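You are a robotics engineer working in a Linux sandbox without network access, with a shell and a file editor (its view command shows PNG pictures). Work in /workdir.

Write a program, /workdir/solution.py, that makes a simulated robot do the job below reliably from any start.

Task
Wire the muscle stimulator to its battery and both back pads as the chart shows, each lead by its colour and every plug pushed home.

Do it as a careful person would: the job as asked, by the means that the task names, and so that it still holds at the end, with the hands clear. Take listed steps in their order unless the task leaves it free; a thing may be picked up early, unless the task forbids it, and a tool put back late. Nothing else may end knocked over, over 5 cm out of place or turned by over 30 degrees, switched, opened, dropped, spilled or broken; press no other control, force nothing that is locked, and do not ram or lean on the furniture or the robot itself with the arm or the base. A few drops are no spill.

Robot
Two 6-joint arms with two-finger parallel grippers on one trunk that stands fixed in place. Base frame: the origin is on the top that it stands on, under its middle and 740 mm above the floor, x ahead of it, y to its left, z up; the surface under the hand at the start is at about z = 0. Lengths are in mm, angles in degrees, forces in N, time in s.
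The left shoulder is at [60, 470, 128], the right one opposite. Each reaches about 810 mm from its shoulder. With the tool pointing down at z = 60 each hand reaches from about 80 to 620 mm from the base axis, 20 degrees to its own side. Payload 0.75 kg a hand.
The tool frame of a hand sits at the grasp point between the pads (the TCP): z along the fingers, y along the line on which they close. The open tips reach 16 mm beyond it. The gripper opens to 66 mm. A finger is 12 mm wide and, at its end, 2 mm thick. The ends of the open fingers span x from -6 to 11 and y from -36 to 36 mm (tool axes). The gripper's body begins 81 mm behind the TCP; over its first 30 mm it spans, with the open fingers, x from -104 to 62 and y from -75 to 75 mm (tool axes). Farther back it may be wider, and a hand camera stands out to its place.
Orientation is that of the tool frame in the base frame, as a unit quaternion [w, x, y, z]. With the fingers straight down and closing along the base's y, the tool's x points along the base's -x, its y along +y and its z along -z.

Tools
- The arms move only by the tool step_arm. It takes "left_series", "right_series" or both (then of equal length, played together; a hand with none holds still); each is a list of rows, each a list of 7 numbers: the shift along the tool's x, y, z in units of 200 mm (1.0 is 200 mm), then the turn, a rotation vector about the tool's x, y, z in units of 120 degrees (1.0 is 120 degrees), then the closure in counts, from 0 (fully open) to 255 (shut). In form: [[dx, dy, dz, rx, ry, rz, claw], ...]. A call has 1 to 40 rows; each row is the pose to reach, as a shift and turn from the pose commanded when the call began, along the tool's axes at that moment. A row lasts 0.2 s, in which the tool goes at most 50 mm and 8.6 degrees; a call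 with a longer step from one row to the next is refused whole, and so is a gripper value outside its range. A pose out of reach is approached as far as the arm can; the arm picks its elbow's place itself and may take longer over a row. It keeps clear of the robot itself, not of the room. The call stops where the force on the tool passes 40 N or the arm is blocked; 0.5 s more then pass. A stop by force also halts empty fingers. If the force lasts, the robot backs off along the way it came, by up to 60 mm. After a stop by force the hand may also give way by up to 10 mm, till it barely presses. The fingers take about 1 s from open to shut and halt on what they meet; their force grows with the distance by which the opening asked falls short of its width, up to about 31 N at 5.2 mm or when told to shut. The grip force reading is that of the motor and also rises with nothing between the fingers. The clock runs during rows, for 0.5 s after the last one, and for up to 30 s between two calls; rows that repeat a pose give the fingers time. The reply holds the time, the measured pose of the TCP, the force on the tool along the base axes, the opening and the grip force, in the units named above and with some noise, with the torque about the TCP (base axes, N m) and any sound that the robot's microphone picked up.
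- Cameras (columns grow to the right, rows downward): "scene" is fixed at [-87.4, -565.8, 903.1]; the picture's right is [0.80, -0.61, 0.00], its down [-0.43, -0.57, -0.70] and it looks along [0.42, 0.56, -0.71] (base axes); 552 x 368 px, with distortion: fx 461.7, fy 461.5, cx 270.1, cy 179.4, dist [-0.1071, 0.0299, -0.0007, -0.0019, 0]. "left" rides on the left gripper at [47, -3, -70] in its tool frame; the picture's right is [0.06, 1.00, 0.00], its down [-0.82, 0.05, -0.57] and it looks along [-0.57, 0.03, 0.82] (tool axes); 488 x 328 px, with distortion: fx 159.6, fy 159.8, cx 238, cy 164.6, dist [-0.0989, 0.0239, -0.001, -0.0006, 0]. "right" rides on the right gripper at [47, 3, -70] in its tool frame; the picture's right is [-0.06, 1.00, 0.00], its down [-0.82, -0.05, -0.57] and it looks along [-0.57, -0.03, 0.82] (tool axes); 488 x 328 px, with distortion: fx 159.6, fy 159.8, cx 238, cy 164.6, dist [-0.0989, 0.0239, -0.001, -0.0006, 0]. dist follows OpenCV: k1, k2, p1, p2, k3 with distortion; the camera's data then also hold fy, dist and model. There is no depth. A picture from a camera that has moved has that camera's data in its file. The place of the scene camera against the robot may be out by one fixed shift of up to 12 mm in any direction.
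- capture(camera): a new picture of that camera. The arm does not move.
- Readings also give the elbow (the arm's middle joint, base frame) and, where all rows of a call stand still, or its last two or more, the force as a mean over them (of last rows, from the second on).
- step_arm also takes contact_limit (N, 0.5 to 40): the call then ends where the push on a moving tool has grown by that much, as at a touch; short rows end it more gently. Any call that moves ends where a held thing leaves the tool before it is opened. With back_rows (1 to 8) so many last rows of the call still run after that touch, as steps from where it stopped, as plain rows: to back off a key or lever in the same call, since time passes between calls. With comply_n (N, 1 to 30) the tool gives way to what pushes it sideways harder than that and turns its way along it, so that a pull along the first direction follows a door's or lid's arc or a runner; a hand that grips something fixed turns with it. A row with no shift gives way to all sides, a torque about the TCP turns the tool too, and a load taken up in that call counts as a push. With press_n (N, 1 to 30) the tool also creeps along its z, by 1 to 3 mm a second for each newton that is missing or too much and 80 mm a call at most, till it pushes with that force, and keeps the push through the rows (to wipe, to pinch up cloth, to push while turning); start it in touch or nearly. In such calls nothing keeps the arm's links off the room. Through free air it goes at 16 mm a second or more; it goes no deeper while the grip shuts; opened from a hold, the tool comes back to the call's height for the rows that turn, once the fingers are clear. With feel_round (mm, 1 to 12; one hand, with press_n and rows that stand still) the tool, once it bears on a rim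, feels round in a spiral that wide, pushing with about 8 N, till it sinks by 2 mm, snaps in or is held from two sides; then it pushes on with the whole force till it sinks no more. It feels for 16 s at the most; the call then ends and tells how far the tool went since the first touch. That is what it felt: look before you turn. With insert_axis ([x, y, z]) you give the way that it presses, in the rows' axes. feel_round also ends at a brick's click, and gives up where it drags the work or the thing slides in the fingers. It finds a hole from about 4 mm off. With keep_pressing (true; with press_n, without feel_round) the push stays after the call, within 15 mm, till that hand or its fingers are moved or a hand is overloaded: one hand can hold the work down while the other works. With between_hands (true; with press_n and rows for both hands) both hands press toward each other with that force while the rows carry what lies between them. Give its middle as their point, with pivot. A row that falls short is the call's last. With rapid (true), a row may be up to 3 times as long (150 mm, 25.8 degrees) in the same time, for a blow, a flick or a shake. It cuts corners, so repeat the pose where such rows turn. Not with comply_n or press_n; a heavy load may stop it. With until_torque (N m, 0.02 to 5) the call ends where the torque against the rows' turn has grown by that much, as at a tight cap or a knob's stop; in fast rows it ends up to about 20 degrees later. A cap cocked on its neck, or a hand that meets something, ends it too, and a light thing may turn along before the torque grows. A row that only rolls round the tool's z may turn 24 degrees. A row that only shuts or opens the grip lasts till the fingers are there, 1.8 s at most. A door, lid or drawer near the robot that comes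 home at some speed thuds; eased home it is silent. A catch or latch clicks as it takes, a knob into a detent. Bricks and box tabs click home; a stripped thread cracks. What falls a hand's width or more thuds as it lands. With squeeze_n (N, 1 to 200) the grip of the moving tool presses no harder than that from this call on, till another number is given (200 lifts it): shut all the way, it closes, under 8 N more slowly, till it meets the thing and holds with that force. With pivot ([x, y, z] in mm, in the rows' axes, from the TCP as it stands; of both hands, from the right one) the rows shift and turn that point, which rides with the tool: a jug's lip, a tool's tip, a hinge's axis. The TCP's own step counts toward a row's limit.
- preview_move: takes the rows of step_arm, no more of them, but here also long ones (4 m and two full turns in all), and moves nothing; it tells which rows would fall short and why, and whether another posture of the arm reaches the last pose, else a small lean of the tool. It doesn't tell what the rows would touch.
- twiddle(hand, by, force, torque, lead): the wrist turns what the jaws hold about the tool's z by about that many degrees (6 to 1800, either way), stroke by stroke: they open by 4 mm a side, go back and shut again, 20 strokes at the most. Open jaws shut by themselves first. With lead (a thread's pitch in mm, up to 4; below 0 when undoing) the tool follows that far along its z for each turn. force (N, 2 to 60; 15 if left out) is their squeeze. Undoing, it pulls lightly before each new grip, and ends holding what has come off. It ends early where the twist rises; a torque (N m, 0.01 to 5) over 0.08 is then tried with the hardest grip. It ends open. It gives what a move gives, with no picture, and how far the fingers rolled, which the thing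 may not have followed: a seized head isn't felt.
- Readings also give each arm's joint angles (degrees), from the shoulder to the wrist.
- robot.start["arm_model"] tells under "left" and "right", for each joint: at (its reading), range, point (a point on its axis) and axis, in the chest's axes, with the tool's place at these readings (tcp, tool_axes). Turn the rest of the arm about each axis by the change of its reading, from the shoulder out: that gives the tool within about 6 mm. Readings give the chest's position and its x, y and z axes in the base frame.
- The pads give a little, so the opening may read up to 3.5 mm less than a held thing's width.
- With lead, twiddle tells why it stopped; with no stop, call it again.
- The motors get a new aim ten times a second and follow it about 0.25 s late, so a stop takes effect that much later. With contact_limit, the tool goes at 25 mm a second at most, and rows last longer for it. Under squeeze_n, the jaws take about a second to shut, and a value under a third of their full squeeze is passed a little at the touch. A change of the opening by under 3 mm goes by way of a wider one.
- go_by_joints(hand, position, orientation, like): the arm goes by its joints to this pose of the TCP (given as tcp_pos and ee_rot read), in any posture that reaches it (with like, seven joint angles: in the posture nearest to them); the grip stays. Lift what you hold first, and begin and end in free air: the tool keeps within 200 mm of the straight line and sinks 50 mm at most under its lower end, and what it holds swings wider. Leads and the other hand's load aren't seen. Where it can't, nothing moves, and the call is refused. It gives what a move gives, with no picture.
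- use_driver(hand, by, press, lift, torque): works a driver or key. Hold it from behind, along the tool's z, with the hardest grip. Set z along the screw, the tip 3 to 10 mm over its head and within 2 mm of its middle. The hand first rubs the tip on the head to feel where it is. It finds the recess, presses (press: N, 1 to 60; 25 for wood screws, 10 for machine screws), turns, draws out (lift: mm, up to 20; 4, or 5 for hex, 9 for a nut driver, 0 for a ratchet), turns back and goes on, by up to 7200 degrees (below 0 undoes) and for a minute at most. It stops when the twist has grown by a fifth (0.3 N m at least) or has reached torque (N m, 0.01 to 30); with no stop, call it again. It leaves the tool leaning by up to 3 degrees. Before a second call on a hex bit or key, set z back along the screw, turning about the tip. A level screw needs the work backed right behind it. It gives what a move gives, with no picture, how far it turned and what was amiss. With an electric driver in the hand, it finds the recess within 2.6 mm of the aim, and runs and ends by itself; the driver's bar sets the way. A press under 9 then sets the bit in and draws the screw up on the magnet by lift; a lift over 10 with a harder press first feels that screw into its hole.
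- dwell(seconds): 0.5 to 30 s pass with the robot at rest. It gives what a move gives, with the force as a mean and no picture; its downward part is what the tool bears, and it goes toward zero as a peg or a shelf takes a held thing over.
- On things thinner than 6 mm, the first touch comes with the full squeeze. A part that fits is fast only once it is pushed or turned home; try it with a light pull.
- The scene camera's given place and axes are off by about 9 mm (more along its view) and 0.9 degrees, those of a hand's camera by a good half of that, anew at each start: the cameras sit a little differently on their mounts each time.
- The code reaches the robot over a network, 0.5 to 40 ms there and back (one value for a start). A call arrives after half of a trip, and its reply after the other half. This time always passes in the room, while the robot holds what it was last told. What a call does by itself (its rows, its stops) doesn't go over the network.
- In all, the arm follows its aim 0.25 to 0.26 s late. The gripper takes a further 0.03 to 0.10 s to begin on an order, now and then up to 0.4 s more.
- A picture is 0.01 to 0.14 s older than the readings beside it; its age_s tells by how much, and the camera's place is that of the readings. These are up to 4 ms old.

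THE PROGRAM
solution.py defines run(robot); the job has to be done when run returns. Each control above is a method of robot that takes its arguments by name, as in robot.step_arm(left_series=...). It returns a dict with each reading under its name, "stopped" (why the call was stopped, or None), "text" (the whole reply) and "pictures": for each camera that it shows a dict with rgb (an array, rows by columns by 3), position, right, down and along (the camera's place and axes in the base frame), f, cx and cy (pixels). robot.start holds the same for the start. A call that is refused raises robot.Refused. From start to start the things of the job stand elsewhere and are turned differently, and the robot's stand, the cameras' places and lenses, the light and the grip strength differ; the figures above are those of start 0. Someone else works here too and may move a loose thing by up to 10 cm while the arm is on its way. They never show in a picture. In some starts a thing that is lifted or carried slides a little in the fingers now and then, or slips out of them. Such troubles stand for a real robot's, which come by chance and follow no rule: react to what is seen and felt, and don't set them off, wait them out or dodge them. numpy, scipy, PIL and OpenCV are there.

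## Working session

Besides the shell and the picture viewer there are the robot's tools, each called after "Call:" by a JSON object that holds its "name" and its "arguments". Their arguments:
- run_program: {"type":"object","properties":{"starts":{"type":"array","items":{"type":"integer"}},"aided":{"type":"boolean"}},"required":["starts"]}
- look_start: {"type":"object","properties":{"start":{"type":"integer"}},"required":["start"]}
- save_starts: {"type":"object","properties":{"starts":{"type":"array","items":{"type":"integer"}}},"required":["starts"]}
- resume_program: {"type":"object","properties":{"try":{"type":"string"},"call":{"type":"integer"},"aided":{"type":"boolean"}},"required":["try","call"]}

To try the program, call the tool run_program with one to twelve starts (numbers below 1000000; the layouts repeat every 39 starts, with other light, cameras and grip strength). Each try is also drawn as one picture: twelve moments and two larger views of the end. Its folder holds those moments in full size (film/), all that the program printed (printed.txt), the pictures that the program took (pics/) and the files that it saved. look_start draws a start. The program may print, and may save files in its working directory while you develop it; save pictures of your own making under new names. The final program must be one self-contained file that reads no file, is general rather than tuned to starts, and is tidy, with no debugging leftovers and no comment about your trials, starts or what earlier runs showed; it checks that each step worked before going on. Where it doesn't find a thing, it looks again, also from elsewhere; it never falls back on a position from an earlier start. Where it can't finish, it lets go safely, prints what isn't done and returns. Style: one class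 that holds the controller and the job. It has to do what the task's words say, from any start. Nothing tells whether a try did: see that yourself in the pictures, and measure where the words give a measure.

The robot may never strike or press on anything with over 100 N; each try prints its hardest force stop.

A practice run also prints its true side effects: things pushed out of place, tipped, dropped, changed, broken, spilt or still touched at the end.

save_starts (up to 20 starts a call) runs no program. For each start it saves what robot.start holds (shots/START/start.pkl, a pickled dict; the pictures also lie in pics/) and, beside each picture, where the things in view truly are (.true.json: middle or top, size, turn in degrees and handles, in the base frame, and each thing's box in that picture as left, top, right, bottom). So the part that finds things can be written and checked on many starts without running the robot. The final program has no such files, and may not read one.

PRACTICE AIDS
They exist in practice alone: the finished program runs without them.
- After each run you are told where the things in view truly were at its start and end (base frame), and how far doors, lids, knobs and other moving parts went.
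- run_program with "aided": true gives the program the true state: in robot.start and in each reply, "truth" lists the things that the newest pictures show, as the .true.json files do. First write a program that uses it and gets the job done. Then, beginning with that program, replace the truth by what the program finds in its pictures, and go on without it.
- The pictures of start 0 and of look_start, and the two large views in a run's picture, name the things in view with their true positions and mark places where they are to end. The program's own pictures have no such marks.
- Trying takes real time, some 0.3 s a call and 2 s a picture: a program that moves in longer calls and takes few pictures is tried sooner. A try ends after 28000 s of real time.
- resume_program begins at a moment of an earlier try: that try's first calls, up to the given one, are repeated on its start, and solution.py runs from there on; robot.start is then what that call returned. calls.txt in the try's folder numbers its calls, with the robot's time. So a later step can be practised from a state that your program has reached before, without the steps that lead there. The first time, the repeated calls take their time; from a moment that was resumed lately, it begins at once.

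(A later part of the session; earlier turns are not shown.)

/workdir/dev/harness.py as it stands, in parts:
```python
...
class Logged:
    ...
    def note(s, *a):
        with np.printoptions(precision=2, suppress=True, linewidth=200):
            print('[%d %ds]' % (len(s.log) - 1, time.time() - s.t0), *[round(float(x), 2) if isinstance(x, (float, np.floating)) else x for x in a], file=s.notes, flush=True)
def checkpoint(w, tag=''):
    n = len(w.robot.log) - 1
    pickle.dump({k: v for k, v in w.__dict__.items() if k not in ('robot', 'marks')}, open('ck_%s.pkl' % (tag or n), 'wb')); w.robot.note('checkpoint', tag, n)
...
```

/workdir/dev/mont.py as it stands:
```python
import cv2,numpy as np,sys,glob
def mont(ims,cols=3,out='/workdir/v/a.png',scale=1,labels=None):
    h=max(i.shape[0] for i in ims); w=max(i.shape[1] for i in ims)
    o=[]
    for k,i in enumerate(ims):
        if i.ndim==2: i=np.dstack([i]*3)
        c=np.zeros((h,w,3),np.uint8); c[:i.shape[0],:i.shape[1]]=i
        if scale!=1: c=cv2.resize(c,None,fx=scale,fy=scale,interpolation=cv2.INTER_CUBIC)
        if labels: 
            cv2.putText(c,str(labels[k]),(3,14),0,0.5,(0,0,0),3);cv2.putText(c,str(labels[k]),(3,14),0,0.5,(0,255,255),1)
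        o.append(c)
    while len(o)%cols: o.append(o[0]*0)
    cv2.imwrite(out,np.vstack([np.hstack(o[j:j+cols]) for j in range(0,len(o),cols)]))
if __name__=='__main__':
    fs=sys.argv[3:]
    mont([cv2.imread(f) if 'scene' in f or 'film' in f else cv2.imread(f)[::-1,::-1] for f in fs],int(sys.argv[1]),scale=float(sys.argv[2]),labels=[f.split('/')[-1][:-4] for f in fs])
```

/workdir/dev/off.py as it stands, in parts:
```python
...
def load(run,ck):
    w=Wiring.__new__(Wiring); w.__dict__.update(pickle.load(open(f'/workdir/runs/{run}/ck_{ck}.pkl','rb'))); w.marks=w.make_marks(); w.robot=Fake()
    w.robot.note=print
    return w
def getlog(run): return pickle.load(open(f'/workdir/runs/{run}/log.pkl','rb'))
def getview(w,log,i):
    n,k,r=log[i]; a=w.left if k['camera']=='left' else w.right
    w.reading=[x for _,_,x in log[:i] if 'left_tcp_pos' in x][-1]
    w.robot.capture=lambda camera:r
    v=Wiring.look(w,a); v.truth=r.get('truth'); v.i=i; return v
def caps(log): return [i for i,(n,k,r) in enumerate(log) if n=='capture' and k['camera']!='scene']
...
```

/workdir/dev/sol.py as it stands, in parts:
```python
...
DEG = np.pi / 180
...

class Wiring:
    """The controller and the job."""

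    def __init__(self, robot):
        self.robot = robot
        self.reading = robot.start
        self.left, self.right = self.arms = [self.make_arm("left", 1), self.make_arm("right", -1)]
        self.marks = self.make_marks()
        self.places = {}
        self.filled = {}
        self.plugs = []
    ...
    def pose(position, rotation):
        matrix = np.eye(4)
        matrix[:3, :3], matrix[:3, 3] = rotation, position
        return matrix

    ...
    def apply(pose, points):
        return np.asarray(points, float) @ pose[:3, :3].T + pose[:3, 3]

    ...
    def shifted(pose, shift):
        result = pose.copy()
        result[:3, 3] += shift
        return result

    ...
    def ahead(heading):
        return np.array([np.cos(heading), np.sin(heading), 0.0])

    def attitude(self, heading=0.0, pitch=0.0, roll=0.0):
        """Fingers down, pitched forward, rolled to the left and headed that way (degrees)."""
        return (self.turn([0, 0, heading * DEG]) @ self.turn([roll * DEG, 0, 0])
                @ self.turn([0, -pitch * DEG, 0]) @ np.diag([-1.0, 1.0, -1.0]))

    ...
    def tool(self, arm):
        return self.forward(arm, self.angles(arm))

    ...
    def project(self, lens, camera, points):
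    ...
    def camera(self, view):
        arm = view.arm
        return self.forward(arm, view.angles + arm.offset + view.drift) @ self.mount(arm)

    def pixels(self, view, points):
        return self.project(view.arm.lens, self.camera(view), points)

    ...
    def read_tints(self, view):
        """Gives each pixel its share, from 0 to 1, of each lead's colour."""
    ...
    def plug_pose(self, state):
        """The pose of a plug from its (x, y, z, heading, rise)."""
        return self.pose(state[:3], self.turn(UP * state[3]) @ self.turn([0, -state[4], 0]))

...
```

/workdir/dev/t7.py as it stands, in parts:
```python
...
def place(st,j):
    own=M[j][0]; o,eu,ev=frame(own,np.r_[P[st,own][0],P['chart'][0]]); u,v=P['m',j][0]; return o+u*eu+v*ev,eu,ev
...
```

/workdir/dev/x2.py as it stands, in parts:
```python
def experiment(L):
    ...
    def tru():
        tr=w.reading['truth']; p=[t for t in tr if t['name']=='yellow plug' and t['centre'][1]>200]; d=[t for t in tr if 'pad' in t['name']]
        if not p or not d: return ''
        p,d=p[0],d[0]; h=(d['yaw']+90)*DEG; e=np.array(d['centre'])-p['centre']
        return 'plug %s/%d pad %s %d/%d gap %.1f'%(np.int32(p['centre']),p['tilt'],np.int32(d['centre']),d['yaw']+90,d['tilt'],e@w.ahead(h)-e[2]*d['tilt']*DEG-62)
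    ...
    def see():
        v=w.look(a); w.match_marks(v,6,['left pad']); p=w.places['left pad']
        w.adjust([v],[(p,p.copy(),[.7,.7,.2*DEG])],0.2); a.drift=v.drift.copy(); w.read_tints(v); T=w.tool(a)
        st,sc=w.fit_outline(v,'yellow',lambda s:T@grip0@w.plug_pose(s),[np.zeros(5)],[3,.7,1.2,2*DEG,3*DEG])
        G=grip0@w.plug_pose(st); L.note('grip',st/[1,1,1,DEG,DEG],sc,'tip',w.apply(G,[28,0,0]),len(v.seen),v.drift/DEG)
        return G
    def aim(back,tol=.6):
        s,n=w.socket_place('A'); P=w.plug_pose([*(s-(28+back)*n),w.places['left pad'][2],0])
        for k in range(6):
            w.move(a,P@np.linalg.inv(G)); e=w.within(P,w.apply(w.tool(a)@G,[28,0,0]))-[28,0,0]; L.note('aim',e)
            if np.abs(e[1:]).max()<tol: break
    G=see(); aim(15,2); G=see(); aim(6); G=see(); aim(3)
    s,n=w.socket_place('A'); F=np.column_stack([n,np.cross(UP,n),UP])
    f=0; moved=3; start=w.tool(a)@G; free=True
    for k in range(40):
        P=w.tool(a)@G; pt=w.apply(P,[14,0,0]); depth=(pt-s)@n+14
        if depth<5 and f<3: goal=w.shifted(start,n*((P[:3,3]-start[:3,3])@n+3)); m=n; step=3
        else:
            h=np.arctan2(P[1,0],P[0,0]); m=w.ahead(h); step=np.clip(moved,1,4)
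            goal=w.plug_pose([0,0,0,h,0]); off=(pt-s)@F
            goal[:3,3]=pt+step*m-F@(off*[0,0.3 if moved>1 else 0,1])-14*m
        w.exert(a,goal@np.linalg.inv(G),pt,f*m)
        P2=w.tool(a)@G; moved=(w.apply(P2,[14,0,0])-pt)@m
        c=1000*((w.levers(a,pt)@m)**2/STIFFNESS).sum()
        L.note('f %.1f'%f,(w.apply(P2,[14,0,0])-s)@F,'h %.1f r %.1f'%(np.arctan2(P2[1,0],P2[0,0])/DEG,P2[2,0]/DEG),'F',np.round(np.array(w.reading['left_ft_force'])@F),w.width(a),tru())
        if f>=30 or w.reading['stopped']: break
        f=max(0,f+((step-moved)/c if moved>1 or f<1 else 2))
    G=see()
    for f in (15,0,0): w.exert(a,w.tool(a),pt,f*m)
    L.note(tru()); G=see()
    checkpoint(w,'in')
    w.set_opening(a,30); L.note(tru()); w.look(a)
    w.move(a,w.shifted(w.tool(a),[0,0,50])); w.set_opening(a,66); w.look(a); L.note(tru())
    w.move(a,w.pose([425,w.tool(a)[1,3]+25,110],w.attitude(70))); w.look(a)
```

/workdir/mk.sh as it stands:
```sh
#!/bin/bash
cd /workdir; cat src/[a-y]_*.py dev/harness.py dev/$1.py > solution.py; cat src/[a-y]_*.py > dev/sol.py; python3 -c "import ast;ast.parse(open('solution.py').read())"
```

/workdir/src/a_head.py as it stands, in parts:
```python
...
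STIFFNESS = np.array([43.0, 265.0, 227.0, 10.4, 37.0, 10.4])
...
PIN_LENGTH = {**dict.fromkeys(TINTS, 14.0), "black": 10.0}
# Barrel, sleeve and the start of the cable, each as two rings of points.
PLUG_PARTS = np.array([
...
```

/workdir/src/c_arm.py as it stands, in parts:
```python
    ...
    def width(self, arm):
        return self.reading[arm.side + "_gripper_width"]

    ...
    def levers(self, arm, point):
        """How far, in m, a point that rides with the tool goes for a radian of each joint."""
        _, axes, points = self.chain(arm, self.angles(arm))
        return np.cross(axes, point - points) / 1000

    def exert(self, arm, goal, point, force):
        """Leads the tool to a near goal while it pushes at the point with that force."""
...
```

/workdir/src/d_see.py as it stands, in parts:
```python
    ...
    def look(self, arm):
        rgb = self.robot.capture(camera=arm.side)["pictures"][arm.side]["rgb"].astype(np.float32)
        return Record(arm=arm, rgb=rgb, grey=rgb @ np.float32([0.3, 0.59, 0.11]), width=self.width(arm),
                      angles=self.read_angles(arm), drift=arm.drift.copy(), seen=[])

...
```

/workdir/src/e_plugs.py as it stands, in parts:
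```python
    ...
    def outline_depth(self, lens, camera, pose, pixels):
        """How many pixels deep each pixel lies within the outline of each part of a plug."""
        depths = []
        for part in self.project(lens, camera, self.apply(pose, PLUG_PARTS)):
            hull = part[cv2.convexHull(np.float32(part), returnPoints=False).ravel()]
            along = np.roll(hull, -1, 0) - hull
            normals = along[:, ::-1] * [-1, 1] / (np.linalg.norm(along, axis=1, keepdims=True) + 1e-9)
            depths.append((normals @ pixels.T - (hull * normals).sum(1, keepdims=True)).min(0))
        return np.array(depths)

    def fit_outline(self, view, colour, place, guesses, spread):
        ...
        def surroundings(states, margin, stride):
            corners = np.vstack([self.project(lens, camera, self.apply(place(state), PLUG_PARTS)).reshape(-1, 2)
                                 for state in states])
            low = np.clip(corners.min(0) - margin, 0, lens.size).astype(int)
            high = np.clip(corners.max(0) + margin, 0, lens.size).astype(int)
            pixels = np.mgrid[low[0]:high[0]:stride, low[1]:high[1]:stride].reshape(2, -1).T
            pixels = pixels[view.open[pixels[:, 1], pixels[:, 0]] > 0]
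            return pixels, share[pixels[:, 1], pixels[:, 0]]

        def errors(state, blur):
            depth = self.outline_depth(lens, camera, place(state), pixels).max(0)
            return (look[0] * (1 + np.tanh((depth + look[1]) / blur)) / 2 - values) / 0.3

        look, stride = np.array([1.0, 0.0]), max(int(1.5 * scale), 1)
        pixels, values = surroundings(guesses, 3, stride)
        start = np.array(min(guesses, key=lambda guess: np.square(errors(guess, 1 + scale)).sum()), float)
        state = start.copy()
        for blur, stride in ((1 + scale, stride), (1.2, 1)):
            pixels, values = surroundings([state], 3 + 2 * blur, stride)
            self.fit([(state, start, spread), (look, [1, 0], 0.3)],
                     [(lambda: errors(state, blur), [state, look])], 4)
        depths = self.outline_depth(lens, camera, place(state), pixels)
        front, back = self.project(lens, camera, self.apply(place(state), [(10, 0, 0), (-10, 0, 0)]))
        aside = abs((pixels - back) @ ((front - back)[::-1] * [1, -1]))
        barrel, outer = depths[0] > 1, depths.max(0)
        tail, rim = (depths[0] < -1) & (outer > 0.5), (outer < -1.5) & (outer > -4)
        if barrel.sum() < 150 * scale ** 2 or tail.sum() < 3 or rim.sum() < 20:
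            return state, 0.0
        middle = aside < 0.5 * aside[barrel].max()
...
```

View /workdir/v/a.png

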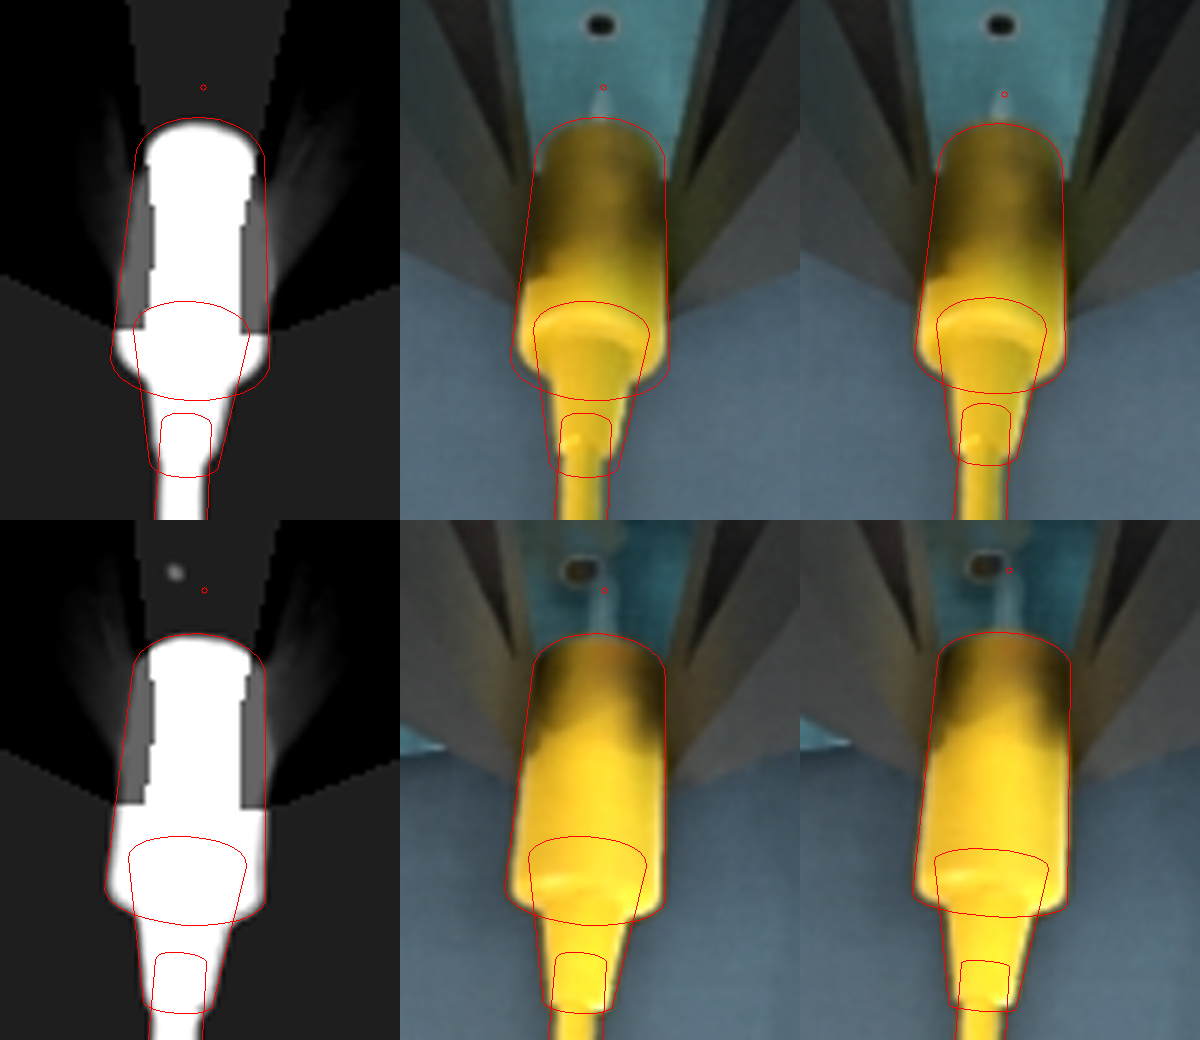

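```bash
cd /workdir/dev; cat > t24.py <<'E'
from off import *
import sol
from scipy.optimize import least_squares
w=load('005_start21','front'); log=getlog('008_start21'); a=w.left
grip0=np.linalg.inv(w.pose([0,0,0],w.attitude(0,8,0))); grip0[:3,3]=[5,0,9]
def parts(bf,bb,r1,r2,l2,r3):
    return [np.array([(a,r*np.cos(t),r*np.sin(t)) for a,r in rings for t in np.arange(0,360,15)*DEG]) for rings in ([(14,8-bf),(14-bf,8),(-14+bb,8),(-14,8-bb)],[(-10,r1+(r1-r2)*4/l2),(-14-l2,r2)],[(-20,r3),(-40,r3)])]
for i in (caps(log)[0],caps(log)[1],caps(log)[3],caps(log)[4]):
    v=getview(w,log,i); w.read_tints(v); T=w.tool(a); cam=w.camera(v)
    def depth(pose,P,px):
        D=[]
        for part in P:
            part=w.project(a.lens,cam,w.apply(pose,part)); hull = part[cv2.convexHull(np.float32(part), returnPoints=False).ravel()]
            along = np.roll(hull, -1, 0) - hull; normals = along[:, ::-1] * [-1, 1] / (np.linalg.norm(along, axis=1, keepdims=True) + 1e-9)
            D.append((normals @ px.T - (hull * normals).sum(1, keepdims=True)).min(0))
        return np.max(D,0)
    s0=np.array([1,0,.85,0,0]) if i<10 else np.array([-6,0,0,0,.2])
    c=w.pixels(v,(T@grip0)[:3,3]); px=np.mgrid[-30:31,-42:41].reshape(2,-1).T+np.int32(c); px=px[v.open[px[:,1],px[:,0]]>0]; val=v.shares['yellow'][px[:,1],px[:,0]]
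    def f(x,z=None): 
        d=depth(T@grip0@w.plug_pose([x[0],x[1],s0[2],x[2],s0[4]]),parts(*x[3:9]),px); return (1+np.tanh((d+x[9])/x[10]))/2-val
    r=least_squares(f,[s0[0],0,0,.5,1,4.8,3,10,2,0,1]); print(r.x,r.cost)
    for b in (0,.2):
        g=lambda x:(1+np.tanh((depth(T@grip0@w.plug_pose(x),parts(.6,1.4,4.8,3.1,10,2),px)+b)/.9))/2-val
        r=least_squares(g,s0); print('   free',b,r.x/[1,1,1,DEG,DEG],r.cost)
E
python3 t24.py
```

```text
[ 0.67 -0.03  0.    0.    1.29  5.12  2.94  9.99  2.29 -0.59  1.02] 1.3445327601054782
   free 0 [ 1.61 -0.   -0.05  0.24 -0.41] 2.2024979325727565
   free 0.2 [ 2.29  0.01 -0.96  0.22  0.24] 2.4314623107226865
[ 0.6  -0.07 -0.    0.    1.39  5.02  2.95 10.06  2.32 -0.56  1.11] 3.562566923143052
   free 0 [ 1.8  -0.06 -0.4  -0.3   0.89] 4.542936002244746
   free 0.2 [ 2.34 -0.07 -1.1  -0.39  0.75] 4.745876530056726
[-5.22 -0.09 -0.01  0.63  1.11  5.29  3.48  6.16  3.52 -0.06  1.07] 1.4010487835317844
   free 0 [-5.5  -0.09  0.16 -0.3  12.48] 1.720088660777851
   free 0.2 [-5.06 -0.08 -0.54 -0.31 13.8 ] 1.8201765281929037
[-5.47 -0.02 -0.01  0.5   1.14  5.24  3.59  5.94  2.08 -0.11  1.08] 1.1535971956343838
   free 0 [-5.67 -0.02  0.11 -0.51 13.2 ] 1.4927037348877354
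   free 0.2 [-5.19  0.01 -0.61 -0.4  14.42] 1.5889944131912301
```

```bash
cd /workdir; python3 - <<'E'
p='src/a_head.py'; s=open(p).read()
a=s.index("# Barrel, sleeve"); b=s.index("\n\nclass Wiring")
s=s[:a]+'''# Barrel, sleeve and the start of the cable, each as rings of points.
PLUG_PARTS = [
    np.array([(along, radius * np.cos(angle), radius * np.sin(angle))
              for along, radius in rings for angle in np.arange(0, 360, 15) * DEG])
    for rings in ([(13.7, 8), (-12.7, 8), (-14, 6.7)], [(-10, 5.5), (-24, 3.1)], [(-20, 2.1), (-33, 2.1)])]
'''+s[b:]
open(p,'w').write(s)
p='src/e_plugs.py'; s=open(p).read()
s=s.replace('''        for part in self.project(lens, camera, self.apply(pose, PLUG_PARTS)):
''','''        for points in PLUG_PARTS:
            part = self.project(lens, camera, self.apply(pose, points))
''')
s=s.replace('''np.vstack([self.project(lens, camera, self.apply(place(state), PLUG_PARTS)).reshape(-1, 2)
                                 for state in states])''','''np.vstack([self.project(lens, camera, self.apply(place(state), np.vstack(PLUG_PARTS)))
                                 for state in states])''')
s=s.replace("(look[0] * (1 + np.tanh((depth + look[1]) / blur)) / 2 - values) / 0.3","(strength[0] * (1 + np.tanh((depth - 0.1) / blur)) / 2 - values) / 0.3")
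s=s.replace("look, stride = np.array([1.0, 0.0]),","strength, stride = np.ones(1),").replace("(1.2, 1))","(1.1, 1))")
s=s.replace("(look, [1, 0], 0.3)","(strength, 1, 0.3)").replace("[state, look]","[state, strength]")
open(p,'w').write(s)
p='dev/x2.py'; s=open(p).read()
s=s.replace("[3,.7,1.2,2*DEG,3*DEG]","[1.5,.3,.4,.5*DEG,1*DEG]").replace("[5,0,9]","[4,0,8.5]")
s=s.replace("h=np.arctan2(P[1,0],P[0,0]); m=","h=w.places['left pad'][2]*np.clip((437-pt[0]-6)/(437-s[0]),0,1); m=")
s=s.replace("step=np.clip(moved,1,4)","step=np.clip(moved,0.5,4)").replace("0.3 if moved>1 else 0,1]","0.3 if moved>1 else 0,.3]")
s=s.replace("        if depth<5 and f<3:","        if depth<6: s[2]=pt[2]\n        if depth<5 and f<3:")
open(p,'w').write(s)
E
./mk.sh x2
```

```text
Traceback (most recent call last):
  File "<stdin>", line 2, in <module>
ValueError: substring not found
```

Call:
{"name": "resume_program", "arguments": {"try": "005_start21", "call": 51, "aided": true}}

```text
start 21: the program ran to its end; ended at 77 s after 44 calls; force stops 1, the hardest at 49 N; side effects: none; picture: runs/009_start21/film.png
truly, at the start (base frame, mm): green lead middle [185.0, -39.0, 3.0]; green plug middle [202.0, 225.0, 8.0], turned -3.0 degrees; green plug middle [166.0, -302.0, 8.0], turned 175.0 degrees; red lead middle [273.0, -36.0, 3.0]; red plug middle [253.0, 227.0, 8.0], turned 4.0 degrees; red plug middle [292.0, -297.0, 8.0], turned -177.0 degrees; black lead middle [269.0, 96.0, 3.0]; black plug middle [264.0, 357.0, 8.0], turned 2.0 degrees; black plug middle [262.0, -165.0, 8.0], turned 179.0 degrees; blue lead middle [325.0, -2.0, 3.0]; blue plug middle [310.0, 262.0, 8.0], turned -177.0 degrees; blue plug middle [343.0, -265.0, 8.0], turned 4.0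 degrees; yellow lead middle [348.0, 96.0, 3.0]; yellow plug middle [337.0, 360.0, 8.0], turned -178.0 degrees; yellow plug middle [361.0, -168.0, 8.0], turned 4.0 degrees; muscle stimulator middle [485.0, -6.0, 43.0], turned -90.0 degrees
truly, at the end (base frame, mm): green lead middle [185.0, -39.0, 3.0]; green plug middle [202.0, 225.0, 8.0], turned -3.0 degrees; green plug middle [166.0, -302.0, 8.0], turned 175.0 degrees; red lead middle [273.0, -36.0, 3.0]; red plug middle [253.0, 227.0, 8.0], turned 4.0 degrees; red plug middle [292.0, -297.0, 8.0], turned -177.0 degrees; black lead middle [269.0, 96.0, 3.0]; black plug middle [264.0, 357.0, 8.0], turned 2.0 degrees; black plug middle [262.0, -165.0, 8.0], turned 179.0 degrees; blue lead middle [325.0, -2.0, 3.0]; blue plug middle [309.0, 262.0, 8.0], turned 180.0 degrees; blue plug middle [342.0, -265.0, 8.0], turned 9.0 degrees; yellow lead middle [337.0, 159.0, 8.0]; yellow plug middle [420.0, 362.0, 40.0], turned 87.0 degrees; yellow plug middle [352.0, -102.0, 8.0], turned -173.0 degrees; left back pad middle [486.0, 332.0, 48.0], turned -90.0 degrees
```

```bash
cd /workdir; R=$(ls -d runs/* | tail -1); cat $R/notes.txt | cut -d' ' -f3- | cut -c1-150; python3 dev/mont.py 2 1.1 $(ls $R/pics/*left.png | tail -4)
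```

```text
grip [-1.41 -0.02  3.81  0.36  0.56] 0.77 tip [-21.9    0.15   8.65] 2 [ 0.04  0.05  0.07  0.03  0.03 -0.  ]
aim [ 1.08 -1.58  0.21]
grip [-1.36  0.03  3.73  0.61  0.3 ] 0.77 tip [-21.92   0.33   8.87] 2 [ 0.03  0.03  0.06  0.01  0.03 -0.  ]
aim [ 0.72  1.74 -0.51]
aim [0.31 0.27 0.18]
grip [-1.61  0.04  4.    0.72  0.15] 0.76 tip [-21.7    0.4    8.64] 1 [ 0.02  0.05  0.06  0.01  0.01 -0.  ]
aim [ 0.42 -1.69  0.05]
aim [-0.47 -1.09 -0.87]
aim [-0.37  0.1  -0.46]
f 0.0 [-16.87   0.22  -0.67] h 10.3 r -0.3 F [-7.  3.  1.] 14.2 plug [387 344  36]/89 pad [467 328  48] 10/0 gap 14.0
f 0.9 [-16.5    0.14  -1.16] h 9.9 r -0.5 F [-12.   4.   1.] 14.2 plug [387 343  36]/89 pad [467 328  48] 10/0 gap 14.2
f 1.8 [-16.29   0.21  -1.27] h 10.2 r -0.5 F [-13.   3.   1.] 14.2 plug [388 344  36]/89 pad [467 328  48] 10/0 gap 13.0
f 3.8 [-13.9    1.77  -0.67] h 9.4 r 0.5 F [ 0. -7. -3.] 14.2 plug [390 346  36]/90 pad [469 329  48] 9/0 gap 13.4
f 3.3 [-13.52   2.72   0.1 ] h 8.5 r 0.3 F [-17.   3.   1.] 14.2 plug [390 347  37]/90 pad [469 329  48] 9/0 gap 13.2
f 5.3 [-7.16  6.43  1.42] h 7.6 r 1.1 F [-12.   2.   2.] 14.2 plug [395 352  38]/91 pad [473 330  48] 6/0 gap 13.3
f 3.3 [-3.82  6.73  1.38] h 6.8 r 0.3 F [-17.   4.   5.] 14.2 plug [398 353  38]/92 pad [475 330  48] 5/0 gap 12.7
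f 3.6 [2.39 6.47 1.77] h 6.3 r 0.9 F [-14.   4.   3.] 14.2 plug [405 354  38]/94 pad [476 330  48] 5/0 gap 6.6
f 2.4 [3.52 6.6  0.78] h 5.7 r 0.1 F [-17.   6.   7.] 14.2 plug [406 354  38]/95 pad [476 330  48] 5/0 gap 5.6
f 3.6 [5.99 7.04 0.56] h 5.2 r 0.5 F [-14.   4.   5.] 14.2 plug [408 355  38]/96 pad [477 330  48] 4/0 gap 5.1
f 3.1 [7.58 7.2  0.75] h 4.7 r 0.1 F [-15.   6.   2.] 14.2 plug [409 356  38]/96 pad [479 330  48] 3/0 gap 6.5
f 3.4 [10.97  7.69  0.46] h 4.2 r 0.6 F [-14.   5.   4.] 14.2 plug [412 357  37]/96 pad [481 330  48] 2/0 gap 6.0
f 2.7 [11.1   7.92  0.35] h 3.8 r -0.2 F [-19.   6.   6.] 14.2 plug [413 357  38]/96 pad [481 330  48] 2/0 gap 5.0
f 4.7 [17.44 10.9   0.56] h 3.6 r 1.1 F [ 0. -4.  1.] 14.2 plug [418 361  37]/96 pad [485 332  48] 0/0 gap 5.0
f 2.5 [17.72 10.93  0.11] h 3.3 r -0.3 F [-20.   8.   7.] 14.2 plug [418 361  37]/96 pad [485 332  48] 0/0 gap 5.0
f 4.5 [17.72 10.95 -0.02] h 2.9 r -0.0 F [-5. -3.  4.] 14.2 plug [419 361  37]/97 pad [485 332  48] 0/0 gap 4.0
f 6.5 [17.9  11.14  0.11] h 1.9 r 0.2 F [-16.  -0.   5.] 14.2 plug [419 362  37]/97 pad [485 332  48] 0/0 gap 4.0
f 8.5 [18.71 11.02  0.04] h 0.6 r 0.4 F [-20.   1.   6.] 14.2 plug [420 362  37]/97 pad [486 332  48] 0/0 gap 4.0
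f 10.5 [19.12 11.3  -0.  ] h -1.1 r 0.4 F [-23.   2.   6.] 14.2 plug [420 362  37]/97 pad [486 332  48] 0/0 gap 4.0
f 12.5 [20.23 11.49  0.18] h -3.0 r 0.6 F [-28.   3.   6.] 14.2 plug [420 363  37]/97 pad [486 332  48] 0/0 gap 4.0
f 12.5 [20.63 11.44  0.11] h -3.7 r 0.6 F [-36.   7.  11.] 14.2 plug [420 363  37]/97 pad [486 332  48] 0/0 gap 4.0
f 14.5 [20.57 11.54  0.1 ] h -3.8 r 0.6 F [-33.   1.  13.] 14.1 plug [420 363  37]/97 pad [486 332  48] 0/0 gap 4.0
step_arm SAYS ['stopped in row 1 (left hand): the force on the tool passed its limit at 49 N (the readings are from after the stop); the commanded pos
f 16.5 [20.35 11.28  0.3 ] h -3.7 r 0.6 F [ 1. -1. -1.] 14.2 plug [420 363  37]/97 pad [486 332  48] 0/0 gap 4.0
grip [-4.03  0.09  7.13  1.47  3.99] 0.73 tip [-19.92   0.8    3.33] 0 [ 0.02  0.05  0.06  0.01  0.01 -0.  ]
plug [420 364  37]/97 pad [486 332  48] 0/0 gap 4.0
grip [-3.95  0.01  6.78  1.    3.62] 0.71 tip [-19.95   0.5    3.87] 0 [ 0.02  0.05  0.06  0.01  0.01 -0.  ]
checkpoint in 37
plug [420 362  40]/91 pad [486 332  48] 0/0 gap 4.0
plug [420 362  40]/91 pad [486 332  48] 0/0 gap 4.0
```

View /workdir/v/a.png

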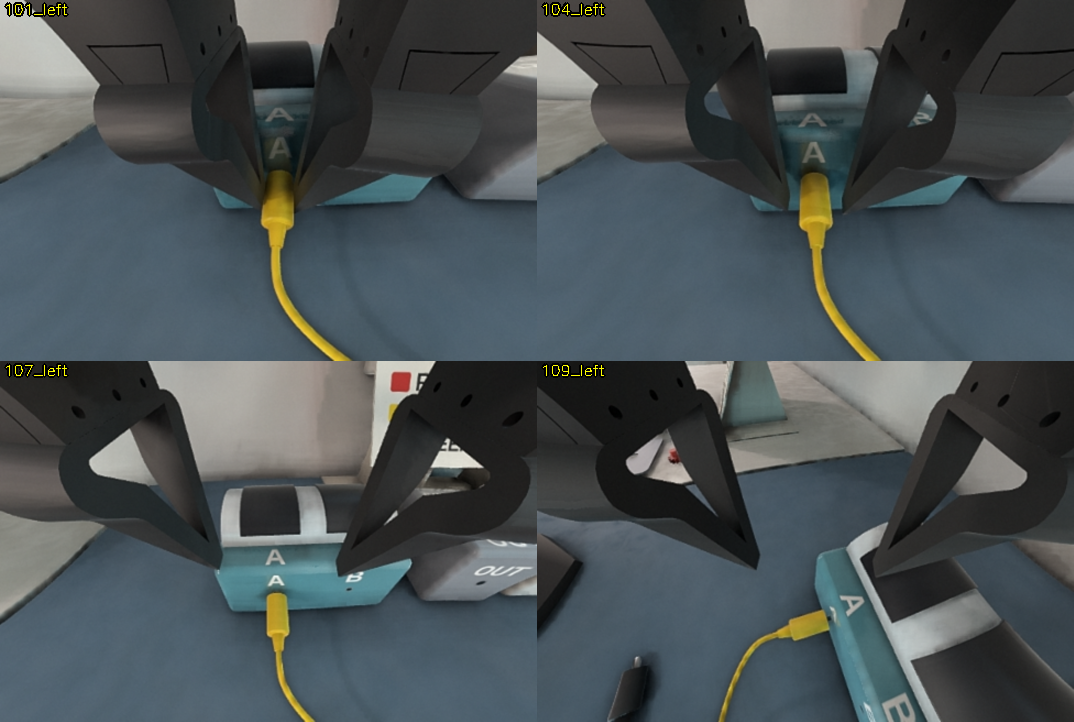

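```bash
cd /workdir; cat > dev/ed.py <<'E'
import glob
class F:
    def __init__(s,k): s.p=k if '/' in k else glob.glob('/workdir/src/%s_*.py'%k)[0]; s.s=open(s.p).read()
    def r(s,a,b):
        if a not in s.s: print('!!! NOT FOUND in',s.p,':',a[:70])
        s.s=s.s.replace(a,b); open(s.p,'w').write(s.s); return s
    def cut(s,a,b,new):
        i=s.s.index(a); j=s.s.index(b,i) if b else len(s.s); s.s=s.s[:i]+new+s.s[j:]; open(s.p,'w').write(s.s); return s
E
cd dev; python3 - <<'E'
from ed import F
F('a').cut("# Barrel, sleeve",None,'''# Barrel, sleeve and the start of the cable, each as rings of points.
PLUG_PARTS = [
    np.array([(along, radius * np.cos(angle), radius * np.sin(angle))
              for along, radius in rings for angle in np.arange(0, 360, 15) * DEG])
    for rings in ([(13.7, 8), (-12.7, 8), (-14, 6.7)], [(-10, 5.5), (-24, 3.1)], [(-20, 2.1), (-33, 2.1)])]
''')
f=F('e').r('''        for part in self.project(lens, camera, self.apply(pose, PLUG_PARTS)):
''','''        for points in PLUG_PARTS:
            part = self.project(lens, camera, self.apply(pose, points))
''')
f.r('''np.vstack([self.project(lens, camera, self.apply(place(state), PLUG_PARTS)).reshape(-1, 2)
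                                 for state in states])''','''np.vstack([self.project(lens, camera, self.apply(place(state), np.vstack(PLUG_PARTS)))
                                 for state in states])''')
f.r("(look[0] * (1 + np.tanh((depth + look[1]) / blur)) / 2 - values) / 0.3","(strength[0] * (1 + np.tanh((depth - 0.1) / blur)) / 2 - values) / 0.3")
f.r("look, stride = np.array([1.0, 0.0]),","strength, stride = np.ones(1),").r("(1.2, 1))","(1.1, 1))")
f.r("(look, [1, 0], 0.3)","(strength, 1, 0.3)").r("[state, look]","[state, strength]")
f=F('/workdir/dev/x2.py').r("[3,.7,1.2,2*DEG,3*DEG]","[1.5,.3,.4,.5*DEG,1*DEG]").r("[5,0,9]","[4,0,8.5]")
f.cut("    f=0; moved=3","    G=see()\n    for f",'''    f=0; moved=3; start=w.tool(a)@G
    def rep(f):
        P2=w.tool(a)@G
        L.note('f %.1f'%f,(w.apply(P2,[14,0,0])-s)@F,'h %.1f r %.1f'%(np.arctan2(P2[1,0],P2[0,0])/DEG,P2[2,0]/DEG),'F',np.round(np.array(w.reading['left_ft_force'])@F),w.width(a),tru())
    for k in range(40):
        P=w.tool(a)@G; pt=w.apply(P,[14,0,0]); depth=(pt-s)@n+14
        if depth<6: s[2]=pt[2]
        if depth<5 and f<3: goal=w.shifted(start,n*((P[:3,3]-start[:3,3])@n+3)); m=n; step=3
        else:
            h=w.places['left pad'][2]*np.clip((437-pt[0]-6)/(437-s[0]),0,1); m=w.ahead(h); step=np.clip(moved,1,4)
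            goal=w.plug_pose([0,0,0,h,0]); off=(pt-s)@F
            goal[:3,3]=pt+step*m-F@(off*[0,0.3 if moved>1 else 0,.3])-14*m
        w.exert(a,goal@np.linalg.inv(G),pt,f*m)
        P2=w.tool(a)@G; moved=(w.apply(P2,[14,0,0])-pt)@m
        c=1000*((w.levers(a,pt)@m)**2/STIFFNESS).sum()
        rep(f)
        if f>=6.5 and moved<1 or w.reading['stopped']: break
        f=max(0,f+((step-moved)/c if moved>1 or f<1 else 1.5))
    checkpoint(w,'backed'); w.G=G; checkpoint(w,'backed')
    R=w.tool(a)[:3,:3]
    for f in range(8,34,3):
        w.exert(a,w.pose(w.tool(a)[:3,3],R),pt,f*m); rep(f)
        if w.reading['stopped']: break
''')
E
cd ..; ./mk.sh x2
```

```text
(no output)
```

Call:
{"name": "resume_program", "arguments": {"try": "005_start21", "call": 51, "aided": true}}

```text
start 21: the program ran to its end; ended at 77 s after 44 calls; force stops 1, the hardest at 47 N; side effects: none; picture: runs/010_start21/film.png
truly, at the start (base frame, mm): green lead middle [185.0, -39.0, 3.0]; green plug middle [202.0, 225.0, 8.0], turned -3.0 degrees; green plug middle [166.0, -302.0, 8.0], turned 175.0 degrees; red lead middle [273.0, -36.0, 3.0]; red plug middle [253.0, 227.0, 8.0], turned 4.0 degrees; red plug middle [292.0, -297.0, 8.0], turned -177.0 degrees; black lead middle [269.0, 96.0, 3.0]; black plug middle [264.0, 357.0, 8.0], turned 2.0 degrees; black plug middle [262.0, -165.0, 8.0], turned 179.0 degrees; blue lead middle [325.0, -2.0, 3.0]; blue plug middle [310.0, 262.0, 8.0], turned -177.0 degrees; blue plug middle [343.0, -265.0, 8.0], turned 4.0 degrees; yellow lead middle [348.0, 96.0, 3.0]; yellow plug middle [337.0, 360.0, 8.0], turned -178.0 degrees; yellow plug middle [361.0, -168.0, 8.0], turned 4.0 degrees; muscle stimulator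 middle [485.0, -6.0, 43.0], turned -90.0 degrees
truly, at the end (base frame, mm): green lead middle [185.0, -39.0, 3.0]; green plug middle [202.0, 225.0, 8.0], turned -3.0 degrees; green plug middle [166.0, -302.0, 8.0], turned 175.0 degrees; red lead middle [273.0, -36.0, 3.0]; red plug middle [253.0, 227.0, 8.0], turned 4.0 degrees; red plug middle [292.0, -297.0, 8.0], turned -177.0 degrees; black lead middle [269.0, 96.0, 3.0]; black plug middle [264.0, 357.0, 8.0], turned 2.0 degrees; black plug middle [262.0, -165.0, 8.0], turned 179.0 degrees; blue lead middle [325.0, -2.0, 3.0]; blue plug middle [309.0, 262.0, 8.0], turned 178.0 degrees; blue plug middle [342.0, -265.0, 8.0], turned 6.0 degrees; yellow lead middle [341.0, 157.0, 8.0]; yellow plug middle [423.0, 362.0, 40.0], turned 87.0 degrees; yellow plug middle [352.0, -104.0, 8.0], turned -173.0 degrees; left back pad middle [486.0, 332.0, 48.0], turned -90.0 degrees
```

```bash
cd /workdir; R=$(ls -d runs/* | tail -1); cat $R/notes.txt | cut -d' ' -f3- | cut -c1-150; python3 dev/mont.py 2 1.1 $(ls $R/pics/*left.png | tail -2)
```

```text
grip [ 0.07 -0.   -0.4   0.2   1.89] 0.87 tip [-23.86   0.09  11.89] 2 [ 0.04  0.05  0.07  0.03  0.03 -0.  ]
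aim [ 0.09 -1.19 -0.99]
grip [ 0.05  0.06 -0.41  0.85  1.94] 0.86 tip [-23.84   0.48  11.87] 2 [0.01 0.1  0.1  0.01 0.02 0.  ]
aim [ 0.95  1.98 -0.35]
aim [1.03 1.27 0.17]
aim [-0.09 -0.53  0.32]
grip [ 0.01  0.07 -0.41  0.82  2.03] 0.86 tip [-23.8    0.47  11.83] 2 [ 0.03  0.06  0.05  0.    0.01 -0.  ]
aim [-0.81 -0.38 -0.17]
f 0.0 [-16.39  -0.14  -0.73] h 10.1 r -0.1 F [-6.  2. -0.] 14.2 plug [385 343  40]/87 pad [467 328  48] 10/0 gap 16.1
f 0.5 [-12.67   0.35   1.17] h 10.2 r -0.0 F [-7.  3.  0.] 14.2 plug [389 344  41]/88 pad [467 328  48] 10/0 gap 12.0
f 0.3 [-12.31   0.22  -0.19] h 10.1 r -0.4 F [-12.   5.   3.] 14.2 plug [389 344  41]/87 pad [467 328  48] 10/0 gap 12.0
f 1.2 [-9.31  0.48  0.5 ] h 10.0 r -0.1 F [-10.   4.   0.] 14.2 plug [392 345  41]/88 pad [467 328  48] 10/0 gap 8.9
f 1.2 [-6.35  0.41 -0.27] h 10.0 r 0.3 F [-12.   5.   2.] 14.2 plug [395 345  41]/89 pad [467 328  48] 10/0 gap 6.0
f 1.2 [-5.72  0.52 -0.21] h 10.1 r -0.4 F [-13.   4.   3.] 14.2 plug [395 345  41]/88 pad [467 328  48] 10/0 gap 6.0
f 2.7 [-4.97  0.62 -0.24] h 9.6 r 0.1 F [ 1. -6. -1.] 14.2 plug [396 346  41]/88 pad [467 328  48] 10/0 gap 4.8
f 4.2 [2.42 6.5  0.76] h 9.6 r 1.3 F [-8.  2. -1.] 14.2 plug [402 353  41]/90 pad [471 331  48] 6/1 gap 4.2
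f 1.9 [ 2.94  7.68 -0.12] h 7.3 r -0.1 F [-16.   5.   5.] 14.2 plug [402 354  41]/88 pad [471 332  48] 6/0 gap 4.3
f 3.4 [ 5.42  7.65 -0.4 ] h 6.8 r 0.5 F [-1. -5. -1.] 14.2 plug [405 355  40]/89 pad [472 332  48] 6/0 gap 2.2
step_arm SAYS ['heard: snap'] None
f 2.9 [ 7.6   8.16 -0.22] h 6.0 r 0.2 F [-17.   5.   3.] 14.2 plug [407 356  41]/89 pad [472 332  48] 5/0 gap 0.7
f 3.0 [10.5   8.75 -0.33] h 5.2 r 0.5 F [-14.   5.   3.] 14.2 plug [410 357  40]/89 pad [475 332  48] 5/0 gap 0.6
f 2.7 [13.88  9.26 -0.21] h 4.0 r 0.1 F [-17.   6.   4.] 14.2 plug [413 358  41]/89 pad [478 332  48] 3/0 gap 1.6
f 2.5 [16.09  9.45 -0.3 ] h 3.0 r 0.1 F [-17.   5.   6.] 14.2 plug [415 359  41]/89 pad [479 332  48] 2/0 gap 1.0
f 3.0 [19.32  9.82 -0.34] h 2.2 r 0.3 F [-14.   5.   4.] 14.2 plug [418 360  40]/89 pad [482 332  48] 2/0 gap 1.0
f 2.6 [23.57 10.13 -0.11] h 0.8 r 0.1 F [-16.   6.   3.] 14.2 plug [422 362  41]/89 pad [485 332  48] 0/0 gap 1.0
f 2.1 [24.24  9.91 -0.17] h 0.5 r -0.3 F [-20.   6.   8.] 14.1 plug [423 362  41]/88 pad [486 332  48] 0/0 gap 1.0
f 3.6 [24.23 10.14 -0.2 ] h 0.2 r 0.1 F [-5. -4.  3.] 14.1 plug [423 362  41]/89 pad [486 332  48] 0/0 gap 1.0
f 5.1 [24.28 10.18 -0.1 ] h 0.1 r 0.2 F [-21.   5.   3.] 14.1 plug [423 362  41]/89 pad [486 332  48] 0/0 gap 1.0
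f 6.6 [24.2  10.23 -0.07] h 0.1 r 0.1 F [-20.   3.   6.] 14.1 plug [423 362  41]/89 pad [486 332  48] 0/0 gap 1.0
checkpoint backed 28
checkpoint backed 28
f 8.0 [24.28 10.25 -0.17] h -0.1 r 0.2 F [-15.   0.   6.] 14.2 plug [423 362  40]/89 pad [486 332  48] 0/0 gap 1.0
f 11.0 [24.28 10.53 -0.26] h -0.2 r 0.4 F [-25.   1.   7.] 14.2 plug [423 362  40]/89 pad [486 332  48] 0/0 gap 1.0
f 14.0 [24.46 10.54 -0.47] h -0.4 r 0.8 F [-28.  -0.  10.] 14.2 plug [423 362  40]/90 pad [486 332  48] 0/0 gap 1.0
step_arm SAYS ['stopped in row 1 (left hand): the force on the tool passed its limit at 47 N (the readings are from after the stop); the commanded pos
f 17.0 [24.38 10.26 -0.45] h -0.3 r 0.8 F [ 1. -2.  1.] 14.2 plug [423 362  40]/90 pad [486 332  48] 0/0 gap 1.0
grip [-0.68 -0.07  1.56 -0.02  3.51] 0.69 tip [-23.46  -0.08   9.05] 0 [ 0.03  0.06  0.05  0.    0.01 -0.  ]
plug [423 363  40]/90 pad [486 332  48] 0/0 gap 1.0
grip [-0.65 -0.03  1.34 -0.53  3.45] 0.72 tip [-23.45  -0.29   9.3 ] 0 [ 0.03  0.06  0.05  0.    0.01 -0.  ]
checkpoint in 37
plug [423 362  40]/90 pad [486 332  48] 0/0 gap 1.0
plug [423 362  40]/90 pad [486 332  48] 0/0 gap 1.0
```

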